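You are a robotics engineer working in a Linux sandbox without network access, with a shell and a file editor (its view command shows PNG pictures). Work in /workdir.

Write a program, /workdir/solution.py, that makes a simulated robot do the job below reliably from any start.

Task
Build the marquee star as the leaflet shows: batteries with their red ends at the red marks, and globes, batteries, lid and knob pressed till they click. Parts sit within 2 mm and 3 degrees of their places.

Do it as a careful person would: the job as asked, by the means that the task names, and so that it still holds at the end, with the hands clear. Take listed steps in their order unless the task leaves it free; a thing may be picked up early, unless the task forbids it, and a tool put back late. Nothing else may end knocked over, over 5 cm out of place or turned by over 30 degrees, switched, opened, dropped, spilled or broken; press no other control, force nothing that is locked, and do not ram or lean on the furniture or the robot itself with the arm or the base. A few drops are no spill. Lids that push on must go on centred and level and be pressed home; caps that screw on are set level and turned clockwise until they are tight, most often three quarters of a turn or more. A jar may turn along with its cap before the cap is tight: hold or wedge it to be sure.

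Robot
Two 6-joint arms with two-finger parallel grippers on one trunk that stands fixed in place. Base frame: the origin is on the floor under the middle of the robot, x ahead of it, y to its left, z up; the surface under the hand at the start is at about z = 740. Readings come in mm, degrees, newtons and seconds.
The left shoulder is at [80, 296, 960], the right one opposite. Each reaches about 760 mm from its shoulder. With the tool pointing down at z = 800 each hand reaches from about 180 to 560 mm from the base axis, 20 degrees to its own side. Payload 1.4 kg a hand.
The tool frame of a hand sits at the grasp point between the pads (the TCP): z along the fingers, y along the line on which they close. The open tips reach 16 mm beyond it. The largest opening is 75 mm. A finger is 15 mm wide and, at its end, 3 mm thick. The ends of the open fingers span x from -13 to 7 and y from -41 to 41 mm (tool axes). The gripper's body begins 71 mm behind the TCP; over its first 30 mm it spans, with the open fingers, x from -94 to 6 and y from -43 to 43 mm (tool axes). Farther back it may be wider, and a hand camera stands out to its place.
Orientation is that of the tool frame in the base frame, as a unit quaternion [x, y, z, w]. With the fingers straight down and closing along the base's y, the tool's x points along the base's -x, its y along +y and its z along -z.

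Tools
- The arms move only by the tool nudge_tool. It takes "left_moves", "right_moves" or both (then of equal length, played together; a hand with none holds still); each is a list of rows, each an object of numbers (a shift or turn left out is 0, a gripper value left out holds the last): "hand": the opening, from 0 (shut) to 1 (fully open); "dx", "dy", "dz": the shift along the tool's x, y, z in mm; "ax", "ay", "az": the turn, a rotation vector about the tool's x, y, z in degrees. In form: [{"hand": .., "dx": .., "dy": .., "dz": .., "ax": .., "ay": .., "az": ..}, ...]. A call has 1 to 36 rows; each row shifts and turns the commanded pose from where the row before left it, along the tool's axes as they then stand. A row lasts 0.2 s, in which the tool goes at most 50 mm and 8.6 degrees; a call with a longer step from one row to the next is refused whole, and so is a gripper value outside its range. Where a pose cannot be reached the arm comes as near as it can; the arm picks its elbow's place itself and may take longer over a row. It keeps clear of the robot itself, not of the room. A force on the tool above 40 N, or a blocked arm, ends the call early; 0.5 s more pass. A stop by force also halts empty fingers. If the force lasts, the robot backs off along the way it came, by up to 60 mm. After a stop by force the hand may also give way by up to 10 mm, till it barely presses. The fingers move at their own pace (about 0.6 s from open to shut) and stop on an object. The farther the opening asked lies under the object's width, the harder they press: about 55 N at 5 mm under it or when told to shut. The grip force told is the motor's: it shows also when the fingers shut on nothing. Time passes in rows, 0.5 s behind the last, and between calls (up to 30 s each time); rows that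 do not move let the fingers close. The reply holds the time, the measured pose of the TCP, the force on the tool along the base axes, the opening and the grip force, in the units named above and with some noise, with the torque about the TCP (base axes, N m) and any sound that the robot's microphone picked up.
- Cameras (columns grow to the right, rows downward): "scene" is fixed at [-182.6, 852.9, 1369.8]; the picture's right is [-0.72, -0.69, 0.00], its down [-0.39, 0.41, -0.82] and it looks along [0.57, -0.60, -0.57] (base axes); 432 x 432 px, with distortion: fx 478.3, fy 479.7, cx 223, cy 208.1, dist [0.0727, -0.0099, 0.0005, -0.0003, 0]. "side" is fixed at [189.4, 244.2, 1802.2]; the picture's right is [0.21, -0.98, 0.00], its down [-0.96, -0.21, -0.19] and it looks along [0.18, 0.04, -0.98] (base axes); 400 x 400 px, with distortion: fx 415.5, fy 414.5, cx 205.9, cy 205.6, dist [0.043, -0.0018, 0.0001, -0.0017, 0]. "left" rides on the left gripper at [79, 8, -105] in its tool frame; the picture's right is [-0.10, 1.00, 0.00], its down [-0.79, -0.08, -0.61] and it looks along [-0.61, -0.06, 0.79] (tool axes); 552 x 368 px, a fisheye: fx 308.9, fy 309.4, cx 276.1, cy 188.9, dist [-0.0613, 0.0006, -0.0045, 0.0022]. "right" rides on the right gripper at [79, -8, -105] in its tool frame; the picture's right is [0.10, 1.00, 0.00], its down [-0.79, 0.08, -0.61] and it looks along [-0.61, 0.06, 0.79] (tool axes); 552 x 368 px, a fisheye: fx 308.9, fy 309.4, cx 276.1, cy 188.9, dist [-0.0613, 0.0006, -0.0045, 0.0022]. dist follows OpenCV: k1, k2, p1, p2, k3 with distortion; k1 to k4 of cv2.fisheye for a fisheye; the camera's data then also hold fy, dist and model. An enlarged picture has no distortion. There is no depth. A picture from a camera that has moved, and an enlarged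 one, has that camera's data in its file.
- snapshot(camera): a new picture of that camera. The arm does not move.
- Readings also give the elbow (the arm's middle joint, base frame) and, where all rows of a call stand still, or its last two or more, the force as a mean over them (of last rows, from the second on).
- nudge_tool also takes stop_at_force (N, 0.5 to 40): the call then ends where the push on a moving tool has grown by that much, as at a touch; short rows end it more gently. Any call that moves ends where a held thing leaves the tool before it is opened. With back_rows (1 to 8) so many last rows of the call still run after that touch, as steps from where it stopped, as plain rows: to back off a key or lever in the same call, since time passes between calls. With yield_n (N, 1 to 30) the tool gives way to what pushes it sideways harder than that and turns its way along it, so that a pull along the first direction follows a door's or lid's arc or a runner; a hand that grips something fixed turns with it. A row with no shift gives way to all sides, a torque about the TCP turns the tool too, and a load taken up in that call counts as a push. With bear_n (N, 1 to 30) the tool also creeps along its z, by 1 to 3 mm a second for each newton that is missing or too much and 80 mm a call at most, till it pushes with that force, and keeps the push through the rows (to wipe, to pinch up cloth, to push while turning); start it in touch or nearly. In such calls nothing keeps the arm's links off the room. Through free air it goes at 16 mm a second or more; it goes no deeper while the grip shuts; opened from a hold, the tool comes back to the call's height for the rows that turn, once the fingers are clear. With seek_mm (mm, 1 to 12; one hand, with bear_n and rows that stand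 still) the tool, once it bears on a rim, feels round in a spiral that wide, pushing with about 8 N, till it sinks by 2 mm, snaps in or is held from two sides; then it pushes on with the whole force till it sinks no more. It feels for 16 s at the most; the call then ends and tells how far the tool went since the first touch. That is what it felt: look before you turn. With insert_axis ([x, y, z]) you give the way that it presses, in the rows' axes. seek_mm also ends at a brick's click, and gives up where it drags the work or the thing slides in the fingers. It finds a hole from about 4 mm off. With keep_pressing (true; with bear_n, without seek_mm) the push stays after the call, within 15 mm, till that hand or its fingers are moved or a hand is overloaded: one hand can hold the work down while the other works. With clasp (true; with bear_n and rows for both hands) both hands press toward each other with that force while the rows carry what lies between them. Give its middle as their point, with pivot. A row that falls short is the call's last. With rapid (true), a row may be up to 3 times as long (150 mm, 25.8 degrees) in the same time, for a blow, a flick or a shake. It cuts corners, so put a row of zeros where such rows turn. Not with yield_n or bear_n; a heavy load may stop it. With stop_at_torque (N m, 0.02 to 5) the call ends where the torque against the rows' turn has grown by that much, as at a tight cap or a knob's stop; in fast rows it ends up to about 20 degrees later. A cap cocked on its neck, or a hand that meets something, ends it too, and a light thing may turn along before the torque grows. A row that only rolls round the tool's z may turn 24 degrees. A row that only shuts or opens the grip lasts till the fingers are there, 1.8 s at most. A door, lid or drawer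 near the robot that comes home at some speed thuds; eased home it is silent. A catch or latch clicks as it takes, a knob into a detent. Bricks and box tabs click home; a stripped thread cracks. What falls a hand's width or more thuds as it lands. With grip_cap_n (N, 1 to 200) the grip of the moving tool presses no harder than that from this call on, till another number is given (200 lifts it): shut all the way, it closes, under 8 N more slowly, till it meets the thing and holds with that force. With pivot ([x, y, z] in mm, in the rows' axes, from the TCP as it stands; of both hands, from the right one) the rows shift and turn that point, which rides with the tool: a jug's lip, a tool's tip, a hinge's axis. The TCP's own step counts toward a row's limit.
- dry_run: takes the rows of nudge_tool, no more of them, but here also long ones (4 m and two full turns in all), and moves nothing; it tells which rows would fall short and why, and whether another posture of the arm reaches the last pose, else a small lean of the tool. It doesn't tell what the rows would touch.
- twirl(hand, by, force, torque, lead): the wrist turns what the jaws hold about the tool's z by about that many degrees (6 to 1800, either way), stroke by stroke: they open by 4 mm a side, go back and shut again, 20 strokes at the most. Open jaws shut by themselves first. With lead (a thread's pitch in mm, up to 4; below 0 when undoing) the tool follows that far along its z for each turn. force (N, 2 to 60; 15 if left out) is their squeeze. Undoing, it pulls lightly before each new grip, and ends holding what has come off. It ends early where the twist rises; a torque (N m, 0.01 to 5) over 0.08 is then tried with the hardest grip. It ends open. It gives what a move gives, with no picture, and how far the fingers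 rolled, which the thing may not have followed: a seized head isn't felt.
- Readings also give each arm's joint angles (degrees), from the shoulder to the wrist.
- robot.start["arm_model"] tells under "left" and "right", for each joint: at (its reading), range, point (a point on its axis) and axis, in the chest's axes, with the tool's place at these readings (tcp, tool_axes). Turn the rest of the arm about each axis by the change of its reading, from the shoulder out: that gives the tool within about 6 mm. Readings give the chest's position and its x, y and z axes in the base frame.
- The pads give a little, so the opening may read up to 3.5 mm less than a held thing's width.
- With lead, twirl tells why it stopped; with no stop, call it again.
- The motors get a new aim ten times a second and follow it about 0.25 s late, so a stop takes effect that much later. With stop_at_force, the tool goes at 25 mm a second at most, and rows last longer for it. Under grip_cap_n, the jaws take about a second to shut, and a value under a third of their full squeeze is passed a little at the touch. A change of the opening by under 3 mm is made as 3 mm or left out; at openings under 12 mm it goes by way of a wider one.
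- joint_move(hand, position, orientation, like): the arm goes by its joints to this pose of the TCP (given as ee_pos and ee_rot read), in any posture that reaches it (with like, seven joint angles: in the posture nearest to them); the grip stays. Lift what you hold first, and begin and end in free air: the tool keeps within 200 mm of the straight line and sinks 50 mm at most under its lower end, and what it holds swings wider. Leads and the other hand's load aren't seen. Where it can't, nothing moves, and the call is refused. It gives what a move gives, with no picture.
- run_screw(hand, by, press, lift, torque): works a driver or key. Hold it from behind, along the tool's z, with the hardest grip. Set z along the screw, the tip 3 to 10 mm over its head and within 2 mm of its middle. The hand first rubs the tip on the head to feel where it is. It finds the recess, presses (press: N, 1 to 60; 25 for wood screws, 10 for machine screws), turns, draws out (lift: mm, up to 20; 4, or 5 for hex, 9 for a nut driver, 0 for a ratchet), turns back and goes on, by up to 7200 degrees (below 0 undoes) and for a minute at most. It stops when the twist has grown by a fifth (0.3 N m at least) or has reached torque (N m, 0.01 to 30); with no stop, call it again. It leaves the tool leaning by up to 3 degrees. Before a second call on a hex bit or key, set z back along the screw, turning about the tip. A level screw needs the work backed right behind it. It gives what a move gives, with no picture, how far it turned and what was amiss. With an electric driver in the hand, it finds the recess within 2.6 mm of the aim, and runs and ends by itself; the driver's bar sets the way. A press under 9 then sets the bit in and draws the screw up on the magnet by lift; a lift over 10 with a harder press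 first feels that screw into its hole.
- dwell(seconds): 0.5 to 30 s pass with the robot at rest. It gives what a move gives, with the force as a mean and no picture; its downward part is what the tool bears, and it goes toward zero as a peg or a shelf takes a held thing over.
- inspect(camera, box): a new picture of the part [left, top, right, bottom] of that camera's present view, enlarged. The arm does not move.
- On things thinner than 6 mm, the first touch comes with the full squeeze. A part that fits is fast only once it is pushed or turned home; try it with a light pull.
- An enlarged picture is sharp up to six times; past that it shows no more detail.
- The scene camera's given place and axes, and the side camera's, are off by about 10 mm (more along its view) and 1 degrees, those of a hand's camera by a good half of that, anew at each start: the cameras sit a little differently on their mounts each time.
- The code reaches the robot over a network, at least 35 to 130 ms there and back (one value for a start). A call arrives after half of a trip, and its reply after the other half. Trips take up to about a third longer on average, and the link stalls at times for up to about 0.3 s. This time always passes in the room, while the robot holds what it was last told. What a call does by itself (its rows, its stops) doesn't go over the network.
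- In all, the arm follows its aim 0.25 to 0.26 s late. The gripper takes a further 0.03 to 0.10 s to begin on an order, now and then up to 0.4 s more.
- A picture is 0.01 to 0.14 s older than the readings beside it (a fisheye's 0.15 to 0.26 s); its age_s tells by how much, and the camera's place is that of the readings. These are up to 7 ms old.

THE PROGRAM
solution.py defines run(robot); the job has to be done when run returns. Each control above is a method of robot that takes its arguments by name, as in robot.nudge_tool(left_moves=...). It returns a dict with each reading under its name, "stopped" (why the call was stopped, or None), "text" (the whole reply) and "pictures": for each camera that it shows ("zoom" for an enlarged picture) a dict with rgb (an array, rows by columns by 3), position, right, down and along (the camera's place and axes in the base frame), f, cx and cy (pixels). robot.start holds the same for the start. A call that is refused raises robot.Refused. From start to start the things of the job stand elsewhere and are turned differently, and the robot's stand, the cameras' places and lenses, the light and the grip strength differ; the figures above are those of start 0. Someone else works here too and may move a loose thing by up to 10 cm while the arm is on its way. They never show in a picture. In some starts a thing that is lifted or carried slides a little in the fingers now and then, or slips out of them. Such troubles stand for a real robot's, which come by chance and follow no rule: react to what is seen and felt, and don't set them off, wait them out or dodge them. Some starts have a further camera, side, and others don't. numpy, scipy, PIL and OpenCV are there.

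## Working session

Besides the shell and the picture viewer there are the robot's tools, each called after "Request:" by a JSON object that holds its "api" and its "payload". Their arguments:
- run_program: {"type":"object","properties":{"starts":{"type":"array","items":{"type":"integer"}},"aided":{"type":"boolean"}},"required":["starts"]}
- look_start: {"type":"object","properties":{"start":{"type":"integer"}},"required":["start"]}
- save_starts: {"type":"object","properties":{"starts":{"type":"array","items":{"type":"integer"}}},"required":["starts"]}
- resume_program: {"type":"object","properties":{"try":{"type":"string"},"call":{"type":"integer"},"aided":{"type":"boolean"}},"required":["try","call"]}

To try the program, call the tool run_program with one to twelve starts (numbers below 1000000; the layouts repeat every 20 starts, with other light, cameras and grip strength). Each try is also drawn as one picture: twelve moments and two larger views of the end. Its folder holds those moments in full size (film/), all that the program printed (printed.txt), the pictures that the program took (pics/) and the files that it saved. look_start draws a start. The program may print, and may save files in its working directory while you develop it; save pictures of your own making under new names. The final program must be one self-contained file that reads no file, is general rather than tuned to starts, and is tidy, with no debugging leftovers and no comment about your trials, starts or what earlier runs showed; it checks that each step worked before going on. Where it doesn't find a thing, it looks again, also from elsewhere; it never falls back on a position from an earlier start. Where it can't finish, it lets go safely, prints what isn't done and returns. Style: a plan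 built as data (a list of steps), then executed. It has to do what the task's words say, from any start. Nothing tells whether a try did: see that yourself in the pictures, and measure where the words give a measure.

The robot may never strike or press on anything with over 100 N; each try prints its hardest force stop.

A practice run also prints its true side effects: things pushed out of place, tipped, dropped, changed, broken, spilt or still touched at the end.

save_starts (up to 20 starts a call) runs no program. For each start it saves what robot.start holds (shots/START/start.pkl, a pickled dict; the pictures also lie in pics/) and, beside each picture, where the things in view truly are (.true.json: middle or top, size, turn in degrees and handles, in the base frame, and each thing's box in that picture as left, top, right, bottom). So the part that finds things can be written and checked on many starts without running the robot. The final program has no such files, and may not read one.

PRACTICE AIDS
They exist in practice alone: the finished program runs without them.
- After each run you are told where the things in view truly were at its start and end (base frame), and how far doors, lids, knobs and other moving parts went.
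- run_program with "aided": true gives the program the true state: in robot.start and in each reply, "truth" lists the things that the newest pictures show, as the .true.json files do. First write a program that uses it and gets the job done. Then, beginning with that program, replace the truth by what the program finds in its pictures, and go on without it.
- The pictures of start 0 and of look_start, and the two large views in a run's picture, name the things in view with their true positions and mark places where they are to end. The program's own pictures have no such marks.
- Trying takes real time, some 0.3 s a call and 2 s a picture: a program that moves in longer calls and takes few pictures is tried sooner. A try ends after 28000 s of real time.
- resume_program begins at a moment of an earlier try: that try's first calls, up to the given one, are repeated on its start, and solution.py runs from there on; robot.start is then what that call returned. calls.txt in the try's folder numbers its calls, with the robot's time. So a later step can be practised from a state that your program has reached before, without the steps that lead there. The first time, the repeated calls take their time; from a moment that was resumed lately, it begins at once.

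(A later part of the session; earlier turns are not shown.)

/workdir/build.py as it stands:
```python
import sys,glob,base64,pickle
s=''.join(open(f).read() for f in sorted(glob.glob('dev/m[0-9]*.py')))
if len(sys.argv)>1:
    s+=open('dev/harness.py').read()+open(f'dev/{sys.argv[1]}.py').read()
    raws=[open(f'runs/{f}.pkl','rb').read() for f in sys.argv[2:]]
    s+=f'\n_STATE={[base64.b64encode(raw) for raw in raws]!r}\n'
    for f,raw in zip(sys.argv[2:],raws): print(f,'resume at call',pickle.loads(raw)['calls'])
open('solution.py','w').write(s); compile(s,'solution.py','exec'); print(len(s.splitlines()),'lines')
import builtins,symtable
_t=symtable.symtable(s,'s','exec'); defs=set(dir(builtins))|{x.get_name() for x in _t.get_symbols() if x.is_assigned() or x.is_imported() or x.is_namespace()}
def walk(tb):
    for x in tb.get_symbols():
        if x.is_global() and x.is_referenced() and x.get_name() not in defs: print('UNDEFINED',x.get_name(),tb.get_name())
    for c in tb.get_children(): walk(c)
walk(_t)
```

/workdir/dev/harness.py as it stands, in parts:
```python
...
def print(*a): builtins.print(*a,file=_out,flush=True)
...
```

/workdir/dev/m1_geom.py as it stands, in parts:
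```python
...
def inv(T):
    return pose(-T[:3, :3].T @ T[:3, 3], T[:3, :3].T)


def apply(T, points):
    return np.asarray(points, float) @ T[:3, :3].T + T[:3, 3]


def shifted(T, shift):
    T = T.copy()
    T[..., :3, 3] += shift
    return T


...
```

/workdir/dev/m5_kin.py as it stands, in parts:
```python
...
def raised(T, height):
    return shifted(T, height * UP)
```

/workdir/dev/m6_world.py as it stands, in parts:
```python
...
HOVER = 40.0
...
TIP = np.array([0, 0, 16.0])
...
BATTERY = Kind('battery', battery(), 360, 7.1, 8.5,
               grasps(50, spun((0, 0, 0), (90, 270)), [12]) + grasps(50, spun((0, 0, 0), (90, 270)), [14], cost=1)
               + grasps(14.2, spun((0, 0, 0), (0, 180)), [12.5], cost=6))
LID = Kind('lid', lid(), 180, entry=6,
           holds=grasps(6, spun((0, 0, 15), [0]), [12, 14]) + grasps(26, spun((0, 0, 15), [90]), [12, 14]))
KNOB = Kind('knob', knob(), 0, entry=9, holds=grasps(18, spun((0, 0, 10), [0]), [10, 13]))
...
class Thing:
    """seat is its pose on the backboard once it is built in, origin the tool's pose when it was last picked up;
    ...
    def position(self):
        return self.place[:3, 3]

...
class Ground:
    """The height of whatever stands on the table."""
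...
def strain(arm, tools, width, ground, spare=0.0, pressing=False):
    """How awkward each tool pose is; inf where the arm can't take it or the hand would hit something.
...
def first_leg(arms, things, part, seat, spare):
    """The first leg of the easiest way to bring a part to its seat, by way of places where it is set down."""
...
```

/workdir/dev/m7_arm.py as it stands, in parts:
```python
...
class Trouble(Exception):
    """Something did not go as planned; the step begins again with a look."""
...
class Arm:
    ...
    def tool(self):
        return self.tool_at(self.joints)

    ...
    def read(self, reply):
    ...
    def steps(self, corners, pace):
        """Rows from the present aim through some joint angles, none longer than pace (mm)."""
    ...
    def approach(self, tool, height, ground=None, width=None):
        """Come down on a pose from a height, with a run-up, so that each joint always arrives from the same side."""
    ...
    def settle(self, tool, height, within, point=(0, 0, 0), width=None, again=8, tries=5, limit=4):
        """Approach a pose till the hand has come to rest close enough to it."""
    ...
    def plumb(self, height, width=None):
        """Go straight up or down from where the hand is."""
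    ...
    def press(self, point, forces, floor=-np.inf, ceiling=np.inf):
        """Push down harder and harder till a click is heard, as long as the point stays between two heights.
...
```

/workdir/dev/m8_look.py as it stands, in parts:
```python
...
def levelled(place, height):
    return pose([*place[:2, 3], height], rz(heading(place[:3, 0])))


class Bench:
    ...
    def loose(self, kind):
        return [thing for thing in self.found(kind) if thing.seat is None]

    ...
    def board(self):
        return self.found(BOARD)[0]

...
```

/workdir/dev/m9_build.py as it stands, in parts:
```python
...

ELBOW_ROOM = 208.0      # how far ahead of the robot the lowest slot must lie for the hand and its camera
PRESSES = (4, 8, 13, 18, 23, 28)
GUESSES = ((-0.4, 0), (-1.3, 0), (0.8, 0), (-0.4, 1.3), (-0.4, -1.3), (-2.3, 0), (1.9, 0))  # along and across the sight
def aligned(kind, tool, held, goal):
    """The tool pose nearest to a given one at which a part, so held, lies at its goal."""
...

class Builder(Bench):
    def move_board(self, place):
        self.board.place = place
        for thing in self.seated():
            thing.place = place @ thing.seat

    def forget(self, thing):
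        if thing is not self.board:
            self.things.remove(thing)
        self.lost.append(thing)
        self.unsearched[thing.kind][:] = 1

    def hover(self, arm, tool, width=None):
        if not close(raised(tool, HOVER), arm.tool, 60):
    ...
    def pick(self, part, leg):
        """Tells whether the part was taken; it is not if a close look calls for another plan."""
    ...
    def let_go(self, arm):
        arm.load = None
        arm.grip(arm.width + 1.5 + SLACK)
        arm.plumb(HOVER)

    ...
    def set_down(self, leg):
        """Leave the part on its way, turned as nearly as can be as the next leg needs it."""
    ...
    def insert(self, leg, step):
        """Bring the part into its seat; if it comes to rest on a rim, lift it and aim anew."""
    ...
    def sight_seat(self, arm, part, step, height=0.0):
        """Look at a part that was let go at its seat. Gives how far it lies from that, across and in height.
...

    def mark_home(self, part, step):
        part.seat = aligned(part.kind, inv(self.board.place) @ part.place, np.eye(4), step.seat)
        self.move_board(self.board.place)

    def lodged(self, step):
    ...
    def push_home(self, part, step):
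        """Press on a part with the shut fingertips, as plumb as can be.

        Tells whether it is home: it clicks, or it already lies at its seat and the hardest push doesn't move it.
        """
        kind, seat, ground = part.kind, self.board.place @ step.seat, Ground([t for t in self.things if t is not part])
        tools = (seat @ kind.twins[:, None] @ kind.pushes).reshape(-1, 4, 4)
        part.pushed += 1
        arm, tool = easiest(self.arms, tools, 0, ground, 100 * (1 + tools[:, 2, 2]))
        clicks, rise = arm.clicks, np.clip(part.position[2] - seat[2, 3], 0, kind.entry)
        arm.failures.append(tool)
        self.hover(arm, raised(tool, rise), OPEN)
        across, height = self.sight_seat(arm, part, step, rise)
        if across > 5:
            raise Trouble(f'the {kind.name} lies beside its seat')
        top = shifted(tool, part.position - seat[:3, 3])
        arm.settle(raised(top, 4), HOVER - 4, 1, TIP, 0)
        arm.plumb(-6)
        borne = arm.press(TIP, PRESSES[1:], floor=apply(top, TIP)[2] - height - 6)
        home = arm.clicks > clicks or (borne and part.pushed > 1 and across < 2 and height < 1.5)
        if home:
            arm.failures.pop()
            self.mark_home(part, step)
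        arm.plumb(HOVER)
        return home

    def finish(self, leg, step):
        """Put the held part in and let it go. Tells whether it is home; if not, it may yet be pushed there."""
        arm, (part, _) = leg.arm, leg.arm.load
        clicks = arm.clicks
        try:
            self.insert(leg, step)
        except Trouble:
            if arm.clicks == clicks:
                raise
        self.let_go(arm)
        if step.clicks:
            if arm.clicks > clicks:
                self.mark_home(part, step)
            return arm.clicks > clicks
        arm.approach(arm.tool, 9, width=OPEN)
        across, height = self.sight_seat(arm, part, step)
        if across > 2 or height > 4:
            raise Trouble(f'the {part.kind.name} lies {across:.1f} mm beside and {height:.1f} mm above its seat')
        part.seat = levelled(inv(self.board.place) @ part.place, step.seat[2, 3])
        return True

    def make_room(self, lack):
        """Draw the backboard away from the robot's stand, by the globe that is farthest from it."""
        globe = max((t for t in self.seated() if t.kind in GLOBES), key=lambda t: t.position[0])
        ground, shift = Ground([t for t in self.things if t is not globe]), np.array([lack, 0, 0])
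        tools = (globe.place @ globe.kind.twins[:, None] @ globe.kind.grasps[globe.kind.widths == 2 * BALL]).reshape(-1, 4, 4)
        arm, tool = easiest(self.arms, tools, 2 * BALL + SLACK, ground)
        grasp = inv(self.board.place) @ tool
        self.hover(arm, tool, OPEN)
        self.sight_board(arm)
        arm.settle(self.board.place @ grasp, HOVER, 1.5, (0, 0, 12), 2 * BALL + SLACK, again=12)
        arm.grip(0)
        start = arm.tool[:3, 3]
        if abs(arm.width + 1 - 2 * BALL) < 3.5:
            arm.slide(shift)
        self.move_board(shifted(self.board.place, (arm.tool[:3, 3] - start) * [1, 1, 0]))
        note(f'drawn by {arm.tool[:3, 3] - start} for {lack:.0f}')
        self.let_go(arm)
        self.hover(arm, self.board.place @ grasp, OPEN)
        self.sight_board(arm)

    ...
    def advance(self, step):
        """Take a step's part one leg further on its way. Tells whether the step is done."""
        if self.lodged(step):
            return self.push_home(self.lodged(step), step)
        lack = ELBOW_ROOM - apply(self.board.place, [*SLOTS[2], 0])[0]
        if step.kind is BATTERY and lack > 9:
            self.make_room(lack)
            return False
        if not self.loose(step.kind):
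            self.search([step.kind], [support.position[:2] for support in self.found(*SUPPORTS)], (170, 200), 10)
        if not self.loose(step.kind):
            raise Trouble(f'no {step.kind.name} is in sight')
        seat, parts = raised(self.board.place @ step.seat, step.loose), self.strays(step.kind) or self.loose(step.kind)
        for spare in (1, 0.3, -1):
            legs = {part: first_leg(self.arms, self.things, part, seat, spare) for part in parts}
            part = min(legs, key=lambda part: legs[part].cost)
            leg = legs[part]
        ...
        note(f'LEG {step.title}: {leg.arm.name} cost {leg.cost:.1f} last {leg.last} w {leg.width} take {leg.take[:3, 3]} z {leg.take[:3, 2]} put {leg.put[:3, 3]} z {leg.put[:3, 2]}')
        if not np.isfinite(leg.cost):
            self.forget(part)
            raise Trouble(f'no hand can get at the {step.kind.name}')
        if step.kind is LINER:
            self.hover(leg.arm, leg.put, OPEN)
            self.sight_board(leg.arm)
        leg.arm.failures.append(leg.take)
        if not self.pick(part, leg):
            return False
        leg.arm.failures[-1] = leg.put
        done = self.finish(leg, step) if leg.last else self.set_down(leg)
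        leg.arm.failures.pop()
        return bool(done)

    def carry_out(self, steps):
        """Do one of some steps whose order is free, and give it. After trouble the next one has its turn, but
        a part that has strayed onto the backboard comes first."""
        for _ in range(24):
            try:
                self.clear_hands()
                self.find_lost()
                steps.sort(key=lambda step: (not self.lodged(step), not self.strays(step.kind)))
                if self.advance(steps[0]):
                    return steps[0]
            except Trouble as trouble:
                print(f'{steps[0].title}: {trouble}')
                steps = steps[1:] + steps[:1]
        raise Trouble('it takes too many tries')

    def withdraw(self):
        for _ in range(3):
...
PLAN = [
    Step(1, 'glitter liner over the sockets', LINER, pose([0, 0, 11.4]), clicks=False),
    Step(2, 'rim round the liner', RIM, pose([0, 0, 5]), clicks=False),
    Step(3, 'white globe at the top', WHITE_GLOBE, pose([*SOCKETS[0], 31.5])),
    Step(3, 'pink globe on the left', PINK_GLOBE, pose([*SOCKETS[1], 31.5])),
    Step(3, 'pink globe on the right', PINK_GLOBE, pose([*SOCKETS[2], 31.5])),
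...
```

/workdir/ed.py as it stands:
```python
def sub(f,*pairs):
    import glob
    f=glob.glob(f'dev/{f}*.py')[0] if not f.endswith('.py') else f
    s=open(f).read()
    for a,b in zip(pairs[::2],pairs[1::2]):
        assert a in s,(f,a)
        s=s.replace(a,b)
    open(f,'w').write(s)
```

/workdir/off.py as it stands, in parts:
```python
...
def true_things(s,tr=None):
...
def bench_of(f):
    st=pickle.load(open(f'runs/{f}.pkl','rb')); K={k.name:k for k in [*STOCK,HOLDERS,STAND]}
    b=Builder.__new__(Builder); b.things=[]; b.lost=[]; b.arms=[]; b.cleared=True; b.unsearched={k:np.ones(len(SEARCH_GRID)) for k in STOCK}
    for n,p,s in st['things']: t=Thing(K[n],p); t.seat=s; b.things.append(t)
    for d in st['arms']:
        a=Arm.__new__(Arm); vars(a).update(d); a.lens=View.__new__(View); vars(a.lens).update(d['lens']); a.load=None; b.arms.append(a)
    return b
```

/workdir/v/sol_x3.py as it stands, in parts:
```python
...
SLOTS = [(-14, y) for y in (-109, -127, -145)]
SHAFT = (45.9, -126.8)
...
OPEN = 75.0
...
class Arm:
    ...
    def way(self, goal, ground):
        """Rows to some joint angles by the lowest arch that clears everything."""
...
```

```bash
cd /workdir && python3 - <<'EOF'
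exec(open('ed.py').read())
sub('m9','''class Builder(Bench):
''','''class Builder(Bench):
    def __init__(self, robot):
        super().__init__(robot)
        self.done = []

''','''    def mark_home(self, part, step):
        part.seat = aligned(part.kind, inv(self.board.place) @ part.place, np.eye(4), step.seat)
        self.move_board(self.board.place)
''','''    def mark_home(self, part, step, seat=None):
        part.seat = aligned(part.kind, inv(self.board.place) @ part.place, np.eye(4), step.seat) if seat is None else seat
        self.move_board(self.board.place)
        self.done.append(step)

    @contextlib.contextmanager
    def listening(self, arm, part, step):
        """Whatever else happens meanwhile, a part that is heard to click is home."""
        clicks = arm.clicks
        try:
            yield
        finally:
            if step.clicks and arm.clicks > clicks:
                arm.load = None
                self.mark_home(part, step)
''','''        Tells whether it is home: it clicks, or it already lies at its seat and the hardest push doesn't move it.
''','''        Without a click it is home only if it lies right in its seat after one such push, and bears a second.
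''','''        clicks, rise = arm.clicks, np.clip(part.position[2] - seat[2, 3], 0, kind.entry)
''','''        rise = np.clip(part.position[2] - seat[2, 3], 0, kind.entry)
''','''        arm.settle(raised(top, 4), HOVER - 4, 1, TIP, 0)
        arm.plumb(-6)
        borne = arm.press(TIP, PRESSES[1:], floor=apply(top, TIP)[2] - height - 6)
        home = arm.clicks > clicks or (borne and part.pushed > 1 and across < 2 and height < 1.5)
        if home:
            arm.failures.pop()
            self.mark_home(part, step)
        arm.plumb(HOVER)
        return home
''','''        with self.listening(arm, part, step):
            arm.settle(raised(top, 4), HOVER - 4, 1, TIP, 0)
            arm.plumb(-6)
            borne = arm.press(TIP, PRESSES[1:], floor=apply(top, TIP)[2] - height - 6)
        if borne and part.pushed > 1 and across < 2 and height < 1.5 and step not in self.done:
            self.mark_home(part, step)
        if step in self.done:
            arm.failures.pop()
        arm.plumb(HOVER)
''','''        """Put the held part in and let it go. Tells whether it is home; if not, it may yet be pushed there."""
        arm, (part, _) = leg.arm, leg.arm.load
        clicks = arm.clicks
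        try:
            self.insert(leg, step)
        except Trouble:
            if arm.clicks == clicks:
                raise
        self.let_go(arm)
        if step.clicks:
            if arm.clicks > clicks:
                self.mark_home(part, step)
            return arm.clicks > clicks
        arm.approach(arm.tool, 9, width=OPEN)
        across, height = self.sight_seat(arm, part, step)
        if across > 2 or height > 4:
            raise Trouble(f'the {part.kind.name} lies {across:.1f} mm beside and {height:.1f} mm above its seat')
        part.seat = levelled(inv(self.board.place) @ part.place, step.seat[2, 3])
        return True
''','''        """Put the held part in and let it go. A part that doesn't click is measured where it lies."""
        arm, (part, _) = leg.arm, leg.arm.load
        with self.listening(arm, part, step):
            self.insert(leg, step)
            self.let_go(arm)
        if not step.clicks:
            arm.approach(arm.tool, 9, width=OPEN)
            across, height = self.sight_seat(arm, part, step)
            if across > 2 or height > 4:
                raise Trouble(f'the {part.kind.name} lies {across:.1f} mm beside and {height:.1f} mm above its seat')
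            self.mark_home(part, step, levelled(inv(self.board.place) @ part.place, step.seat[2, 3]))
''','''        """Take a step's part one leg further on its way. Tells whether the step is done."""''','''        """Take a step's part one leg further on its way."""''',
'''            self.make_room(lack)
            return False
''','''            return self.make_room(lack)
''','''        if not self.pick(part, leg):
            return False
        leg.arm.failures[-1] = leg.put
        done = self.finish(leg, step) if leg.last else self.set_down(leg)
        leg.arm.failures.pop()
        return bool(done)
''','''        if self.pick(part, leg):
            leg.arm.failures[-1] = leg.put
            if leg.last:
                self.finish(leg, step)
            else:
                self.set_down(leg)
            leg.arm.failures.pop()
''','''        for _ in range(24):
            try:
''','''        count = len(self.done)
        for _ in range(24):
            try:
''','''                if self.advance(steps[0]):
                    return steps[0]
''','''                self.advance(steps[0])
''','''                steps = steps[1:] + steps[:1]
''','''                steps = steps[1:] + steps[:1]
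            if len(self.done) > count:
                return self.done[-1]
''')
sub('dev/harness.py','b.lost=[];','b.lost=[]; b.done=[];')
sub('off.py','b.lost=[];','b.lost=[]; b.done=[];')
EOF
cat > pl9.py <<'EOF'
exec(open('off.py').read())
from multiprocessing import Pool
def go(s):
    b=bench_of(['030_start21/c11','030_start56/c11','030_start33/c9','030_start12/c11'][s%4])
    for a in b.arms: a.failures=[]; a.trim=0
    b.things=true_things(s)
    for st in PLAN[:7]:
        t=b.loose(st.kind)[0] if b.loose(st.kind) else None
        if t is None: t=Thing(st.kind,np.eye(4)); b.things.append(t)
        t.seat=st.seat
    out=''; P0=b.board.place.copy()
    for dx in (0,25,40):
        b.move_board(shifted(P0,[dx,0,0])); slot=apply(b.board.place,[*SLOTS[2],0]); sh=apply(b.board.place,[*SHAFT,0])
        if dx and slot[0]-dx>235: break
        out+=f'\n{s if not dx else "":2} slot {slot[0]:.0f},{slot[1]:.0f} shaft {sh[0]:.0f} '
        for st in PLAN[9:]:
            ps=b.loose(st.kind)
            if not ps: out+=' | none'; continue
            seat=raised(b.board.place@st.seat,st.loose)
            for spare in (1,.3,-1):
                leg=first_leg(b.arms,b.things,ps[0],seat,spare)
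                if np.isfinite(leg.cost): break
            seat=b.board.place@st.seat; k=st.kind
            tools=(seat@k.twins[:,None]@k.pushes).reshape(-1,4,4)
            c=np.array([strain(a,tools,0,Ground(b.things),0,True)+100*(1+tools[:,2,2]) for a in b.arms])
            out+=f' | {k.name} {leg.arm.name[0]} sp{spare} {leg.cost:.1f} {"L" if leg.last else "-"} push {c.min():.1f} lean {np.degrees(np.arccos(-tools[c.min(0).argmin(),2,2])):.0f}'
    return out
with Pool(4) as p: print(''.join(p.map(go,range(20))))
EOF
nproc; time python3 pl9.py
```

```text
2

 0 slot 328,317 shaft 340  | battery l sp1 0.6 L push 0.0 lean 0 | lid l sp1 0.1 L push 0.0 lean 0 | knob l sp1 0.0 L push 0.0 lean 0
 1 slot 207,188 shaft 218  | battery l sp1 5.8 L push 3.4 lean 6 | lid r sp1 3.9 - push 0.7 lean 6 | knob r sp1 6.8 - push 1.0 lean 6
   slot 232,188 shaft 243  | battery l sp1 2.3 L push 0.7 lean 6 | lid r sp1 2.3 L push 0.0 lean 0 | knob r sp1 0.3 L push 0.0 lean 0
   slot 247,188 shaft 258  | battery l sp1 2.6 L push 0.6 lean 6 | lid r sp1 2.6 L push 0.0 lean 0 | knob r sp1 0.1 L push 0.0 lean 0
 2 slot 340,115 shaft 354  | battery r sp1 3.3 L push 0.0 lean 0 | lid r sp1 1.2 L push 0.0 lean 0 | knob r sp1 0.0 L push 0.0 lean 0
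 3 slot 349,109 shaft 367  | battery r sp1 2.6 L push 0.0 lean 0 | lid r sp1 1.0 L push 0.0 lean 0 | knob r sp1 0.0 L push 0.0 lean 0
 4 slot 327,254 shaft 345  | battery l sp1 0.6 L push 0.0 lean 0 | lid l sp1 1.1 L push 0.0 lean 0 | knob r sp1 2.6 L push 0.0 lean 0
 5 slot 234,139 shaft 253  | battery l sp1 5.6 L push 2.4 lean 6 | lid r sp1 0.3 L push 0.0 lean 0 | knob r sp1 0.0 L push 0.0 lean 0
   slot 259,139 shaft 278  | battery l sp1 1.9 L push 0.6 lean 6 | lid r sp1 0.3 L push 0.0 lean 0 | knob r sp1 0.0 L push 0.0 lean 0
   slot 274,139 shaft 293  | battery l sp1 1.5 L push 0.6 lean 6 | lid r sp1 0.5 L push 0.0 lean 0 | knob r sp1 0.0 L push 0.0 lean 0
 6 slot 391,87 shaft 414  | battery r sp1 3.2 L push 0.0 lean 0 | lid r sp1 1.6 L push 0.0 lean 0 | knob r sp1 0.3 L push 0.0 lean 0
 7 slot 334,285 shaft 363  | battery l sp1 0.6 L push 0.0 lean 0 | lid l sp1 0.1 L push 0.0 lean 0 | knob l sp1 1.2 L push 0.0 lean 0
 8 slot 379,304 shaft 397  | battery l sp1 0.6 L push 0.0 lean 0 | lid l sp1 0.3 L push 0.0 lean 0 | knob l sp1 1.4 L push 0.0 lean 0
 9 slot 250,184 shaft 262  | battery l sp1 2.6 L push 0.6 lean 6 | lid r sp1 1.0 L push 0.0 lean 0 | knob r sp1 0.1 L push 0.0 lean 0
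10 slot 303,200 shaft 318  | battery l sp1 0.6 L push 0.0 lean 0 | lid l sp1 1.2 L push 0.0 lean 0 | knob r sp1 0.8 L push 0.0 lean 0
11 slot 304,79 shaft 314  | battery r sp1 0.6 L push 0.0 lean 0 | lid r sp1 0.1 L push 0.0 lean 0 | knob r sp1 0.0 L push 0.0 lean 0
12 slot 353,282 shaft 370  | battery l sp1 0.6 L push 0.0 lean 0 | lid l sp1 1.3 L push 0.0 lean 0 | knob l sp1 3.6 L push 0.0 lean 0
13 slot 236,213 shaft 255  | battery l sp1 1.1 L push 0.6 lean 6 | lid r sp1 1.5 L push 0.0 lean 0 | knob r sp1 0.4 L push 0.0 lean 0
14 slot 324,243 shaft 345  | battery l sp1 0.6 L push 0.0 lean 0 | lid l sp1 0.9 L push 0.0 lean 0 | knob l sp1 1.2 L push 0.0 lean 0
15 slot 331,144 shaft 349  | battery l sp1 0.8 L push 0.0 lean 0 | lid r sp1 1.3 L push 0.0 lean 0 | knob r sp1 0.1 L push 0.0 lean 0
16 slot 177,184 shaft 194  | battery l sp1 7.7 L push 5.0 lean 6 | lid r sp1 5.8 - push 3.0 lean 0 | knob r sp1 8.4 - push 3.0 lean 0
   slot 202,184 shaft 219  | battery l sp1 4.3 L push 3.0 lean 0 | lid r sp1 2.6 L push 1.5 lean 6 | knob r sp1 1.3 L push 0.6 lean 6
   slot 217,184 shaft 234  | battery l sp1 2.5 L push 2.1 lean 6 | lid r sp1 1.2 L push 0.6 lean 6 | knob r sp1 0.7 L push 0.0 lean 0
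17 slot 202,245 shaft 216  | battery l sp1 4.3 L push 4.2 lean 6 | lid l sp1 0.4 L push 1.6 lean 6 | knob l sp1 0.3 L push 1.4 lean 6
   slot 227,245 shaft 241  | battery l sp1 1.9 L push 1.0 lean 6 | lid l sp1 0.1 L push 0.0 lean 0 | knob l sp1 0.1 L push 0.0 lean 0
   slot 242,245 shaft 256  | battery l sp1 1.3 L push 0.6 lean 6 | lid l sp1 0.1 L push 0.0 lean 0 | knob l sp1 0.1 L push 0.0 lean 0
18 slot 244,199 shaft 267  | battery l sp1 1.0 L push 0.1 lean 0 | lid l sp1 0.9 L push 0.0 lean 0 | knob r sp1 0.6 L push 0.0 lean 0
19 slot 321,75 shaft 343  | battery r sp1 0.9 L push 0.0 lean 0 | lid r sp1 0.3 L push 0.0 lean 0 | knob r sp1 0.0 L push 0.0 lean 0
real	0m15.852s
user	0m24.781s
sys	0m1.624s
```

```bash
cd /workdir && python3 - <<'EOF'
exec(open('ed.py').read())
sub('m9','''ELBOW_ROOM = 208.0      # how far ahead of the robot the lowest slot must lie for the hand and its camera
''','''ELBOW_ROOM = 230.0      # how far ahead of the robot the lowest slot should lie for the hand and its camera
FARTHEST_DRAW = 40.0    # how far the backboard may be moved for that
''','''        self.done = []
''','''        self.done, self.drawn = [], 0.0
''','''        self.move_board(shifted(self.board.place, (arm.tool[:3, 3] - start) * [1, 1, 0]))
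''','''        self.move_board(shifted(self.board.place, (arm.tool[:3, 3] - start) * [1, 1, 0]))
        self.drawn += max(arm.tool[0, 3] - start[0], 5)
''','''        lack = ELBOW_ROOM - apply(self.board.place, [*SLOTS[2], 0])[0]
        if step.kind is BATTERY and lack > 9:
''','''        lack = min(ELBOW_ROOM - apply(self.board.place, [*SLOTS[2], 0])[0], FARTHEST_DRAW - self.drawn)
        if step.kind in (BATTERY, LID, KNOB) and lack > 12:
''')
sub('dev/harness.py','b.done=[];','b.done=[]; b.drawn=0;')
EOF
grep -H -i "left the\|slip\|thud\|fell out\|no longer" runs/0[12]*/out.txt runs/030*/out.txt | grep -v "slipped?" | cut -c1-220 | head -40; grep -h -A1 "slipped?" runs/02[7-9]*/out.txt runs/030*/out.txt | cut -c1-150 | head -40
```

```text
runs/022_start0/out.txt: 233  532.8 REPLY stopped in row 8 (right hand): the held thing left the tool; the commanded pose is now the measured one
runs/022_start0/out.txt:pink globe on the right: stopped in row 8 (right hand): the held thing left the tool; the commanded pose is now the measured one
runs/022_start3/out.txt: 218  521.1 REPLY stopped in row 34 (right hand): the held thing left the tool; the commanded pose is now the measured one
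runs/022_start3/out.txt:pink globe on the right: stopped in row 34 (right hand): the held thing left the tool; the commanded pose is now the measured one
runs/028_start5/out.txt: 358  875.1 REPLY stopped in row 8 (right hand): the held thing left the tool; the commanded pose is now the measured one
runs/028_start5/out.txt:white globe at the lower right: stopped in row 8 (right hand): the held thing left the tool; the commanded pose is now the measured one
runs/029_start13/out.txt: 176  422.2 REPLY stopped in row 10 (right hand): the held thing left the tool; the commanded pose is now the measured one
runs/029_start13/out.txt:pink globe on the left: stopped in row 10 (right hand): the held thing left the tool; the commanded pose is now the measured one
runs/029_start19/out.txt: 123  254.5 REPLY stopped in row 8 (left hand): the held thing left the tool; the commanded pose is now the measured one
runs/029_start19/out.txt:rim round the liner: stopped in row 8 (left hand): the held thing left the tool; the commanded pose is now the measured one
 178  414.4 slipped? share 0.57 length 69 off [ 0.38 -0.15 -0.47 -0.27  0.18  0.79] [f078]
 178  414.4 seat share 0.00 length 0 off [0. 0. 0. 0. 0. 0.]
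--
 181  420.8 slipped? share 0.57 length 69 off [ 1.72 -1.9  -2.04  6.09  3.58  0.69] [f080]
 181  420.8 seat share 0.00 length 0 off [0. 0. 0. 0. 0. 0.]
--
 257  609.9 slipped? share 0.71 length 61 off [ 2.61  0.43 -7.27 -1.85  6.99  1.17] [f098]
 257  609.9 set-down changes by [-0.72 -0.04 -0.69  0.17  0.16  0.21] costs [6.3  6.28 6.27 6.25] tilt 15
--
 276  653.2 slipped? share 0.62 length 68 off [ 0.18 -0.18 -0.25  0.33  0.31  0.24] [f107]
 276  653.2 seat share 0.96 length 19 off [ 0.36  0.25 -0.01  0.   -0.   -0.07] [f108]
--
 119  266.8 slipped? share 0.65 length 1341 off [ 0.04  0.1  -0.59  0.25  0.07  0.05] [f060]
 119  266.8 put changes by [-0.04 -0.04 -0.47  0.06 -0.15  0.04] cost 3.1 miss [-0.33  0.43 12.82] turn 0.2 lead [-0.2   0.07  0.  ]
--
 170  424.8 slipped? share 0.66 length 60 off [-0.09 -0.01  0.47 -0.01  0.43  2.5 ] [f077]
 170  424.8 seat share 0.00 length 0 off [0. 0. 0. 0. 0. 0.]
--
 322  860.7 slipped? share 0.59 length 67 off [ 1.13 -0.5  -1.17  0.48  2.17  2.39] [f111]
 322  860.7 seat share 0.55 length 15 off [-0.14  0.23  0.01  0.01 -0.   -0.  ] [f112]
--
 424 1092.1 slipped? share 0.03 length 68 off [-0.57  2.59  1.28  1.63 -0.42  1.35] [f146]
 424 1092.1 seat share 0.21 length 355 off [ 0.16 -0.09 -0.07 -0.   -0.    0.02] [f147]
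--
 127  279.4 slipped? share 0.65 length 69 off [ 0.56 -0.07  0.18 -5.92  5.79  0.49] [f061]
 127  279.4 set-down changes by [-0.02 -0.4  -0.77 -1.51  3.97  5.63] costs [3.5  3.37 3.25 3.19] tilt 90
--
 141  334.2 slipped? share 0.64 length 69 off [ 0.46  0.28  0.15 -0.37 14.53  0.44] [f064]
 141  334.2 set-down changes by [ 1.06 -0.24 -0.14  0.11 -4.01 -0.16] costs [5.14 4.97 4.77 4.59] tilt 15
--
 157  385.9 slipped? share 0.64 length 72 off [-0.02 -0.18 -0.28  1.07 -1.19  0.79] [f069]
 157  385.9 seat share 0.90 length 100 off [ 0.17  0.42  0.3  -0.03 -0.05 -0.  ] [f070]
--
 300  796.7 slipped? share 0.66 length 68 off [ 0.24 -0.11 -0.31  0.06  0.36 -0.24] [f104]
 300  796.7 seat share 1.00 length 25 off [ 0.07 -0.32 -0.02 -0.    0.   -0.05] [f105]
--
 345  924.3 slipped? share 0.56 length 68 off [-0.76  0.77  1.13 -1.8  -1.32 -2.34] [f116]
 345  924.3 seat share 0.86 length 9 off [-0.11 -0.77 -0.03 -0.    0.    0.03] [f117]
--
 351  936.4 slipped? share 0.52 length 65 off [ 1.4  -0.51 -1.62  0.84  3.44  1.39] [f121]
```

```bash
cd /workdir && python3 build.py x1
```

```text
2044 lines
```

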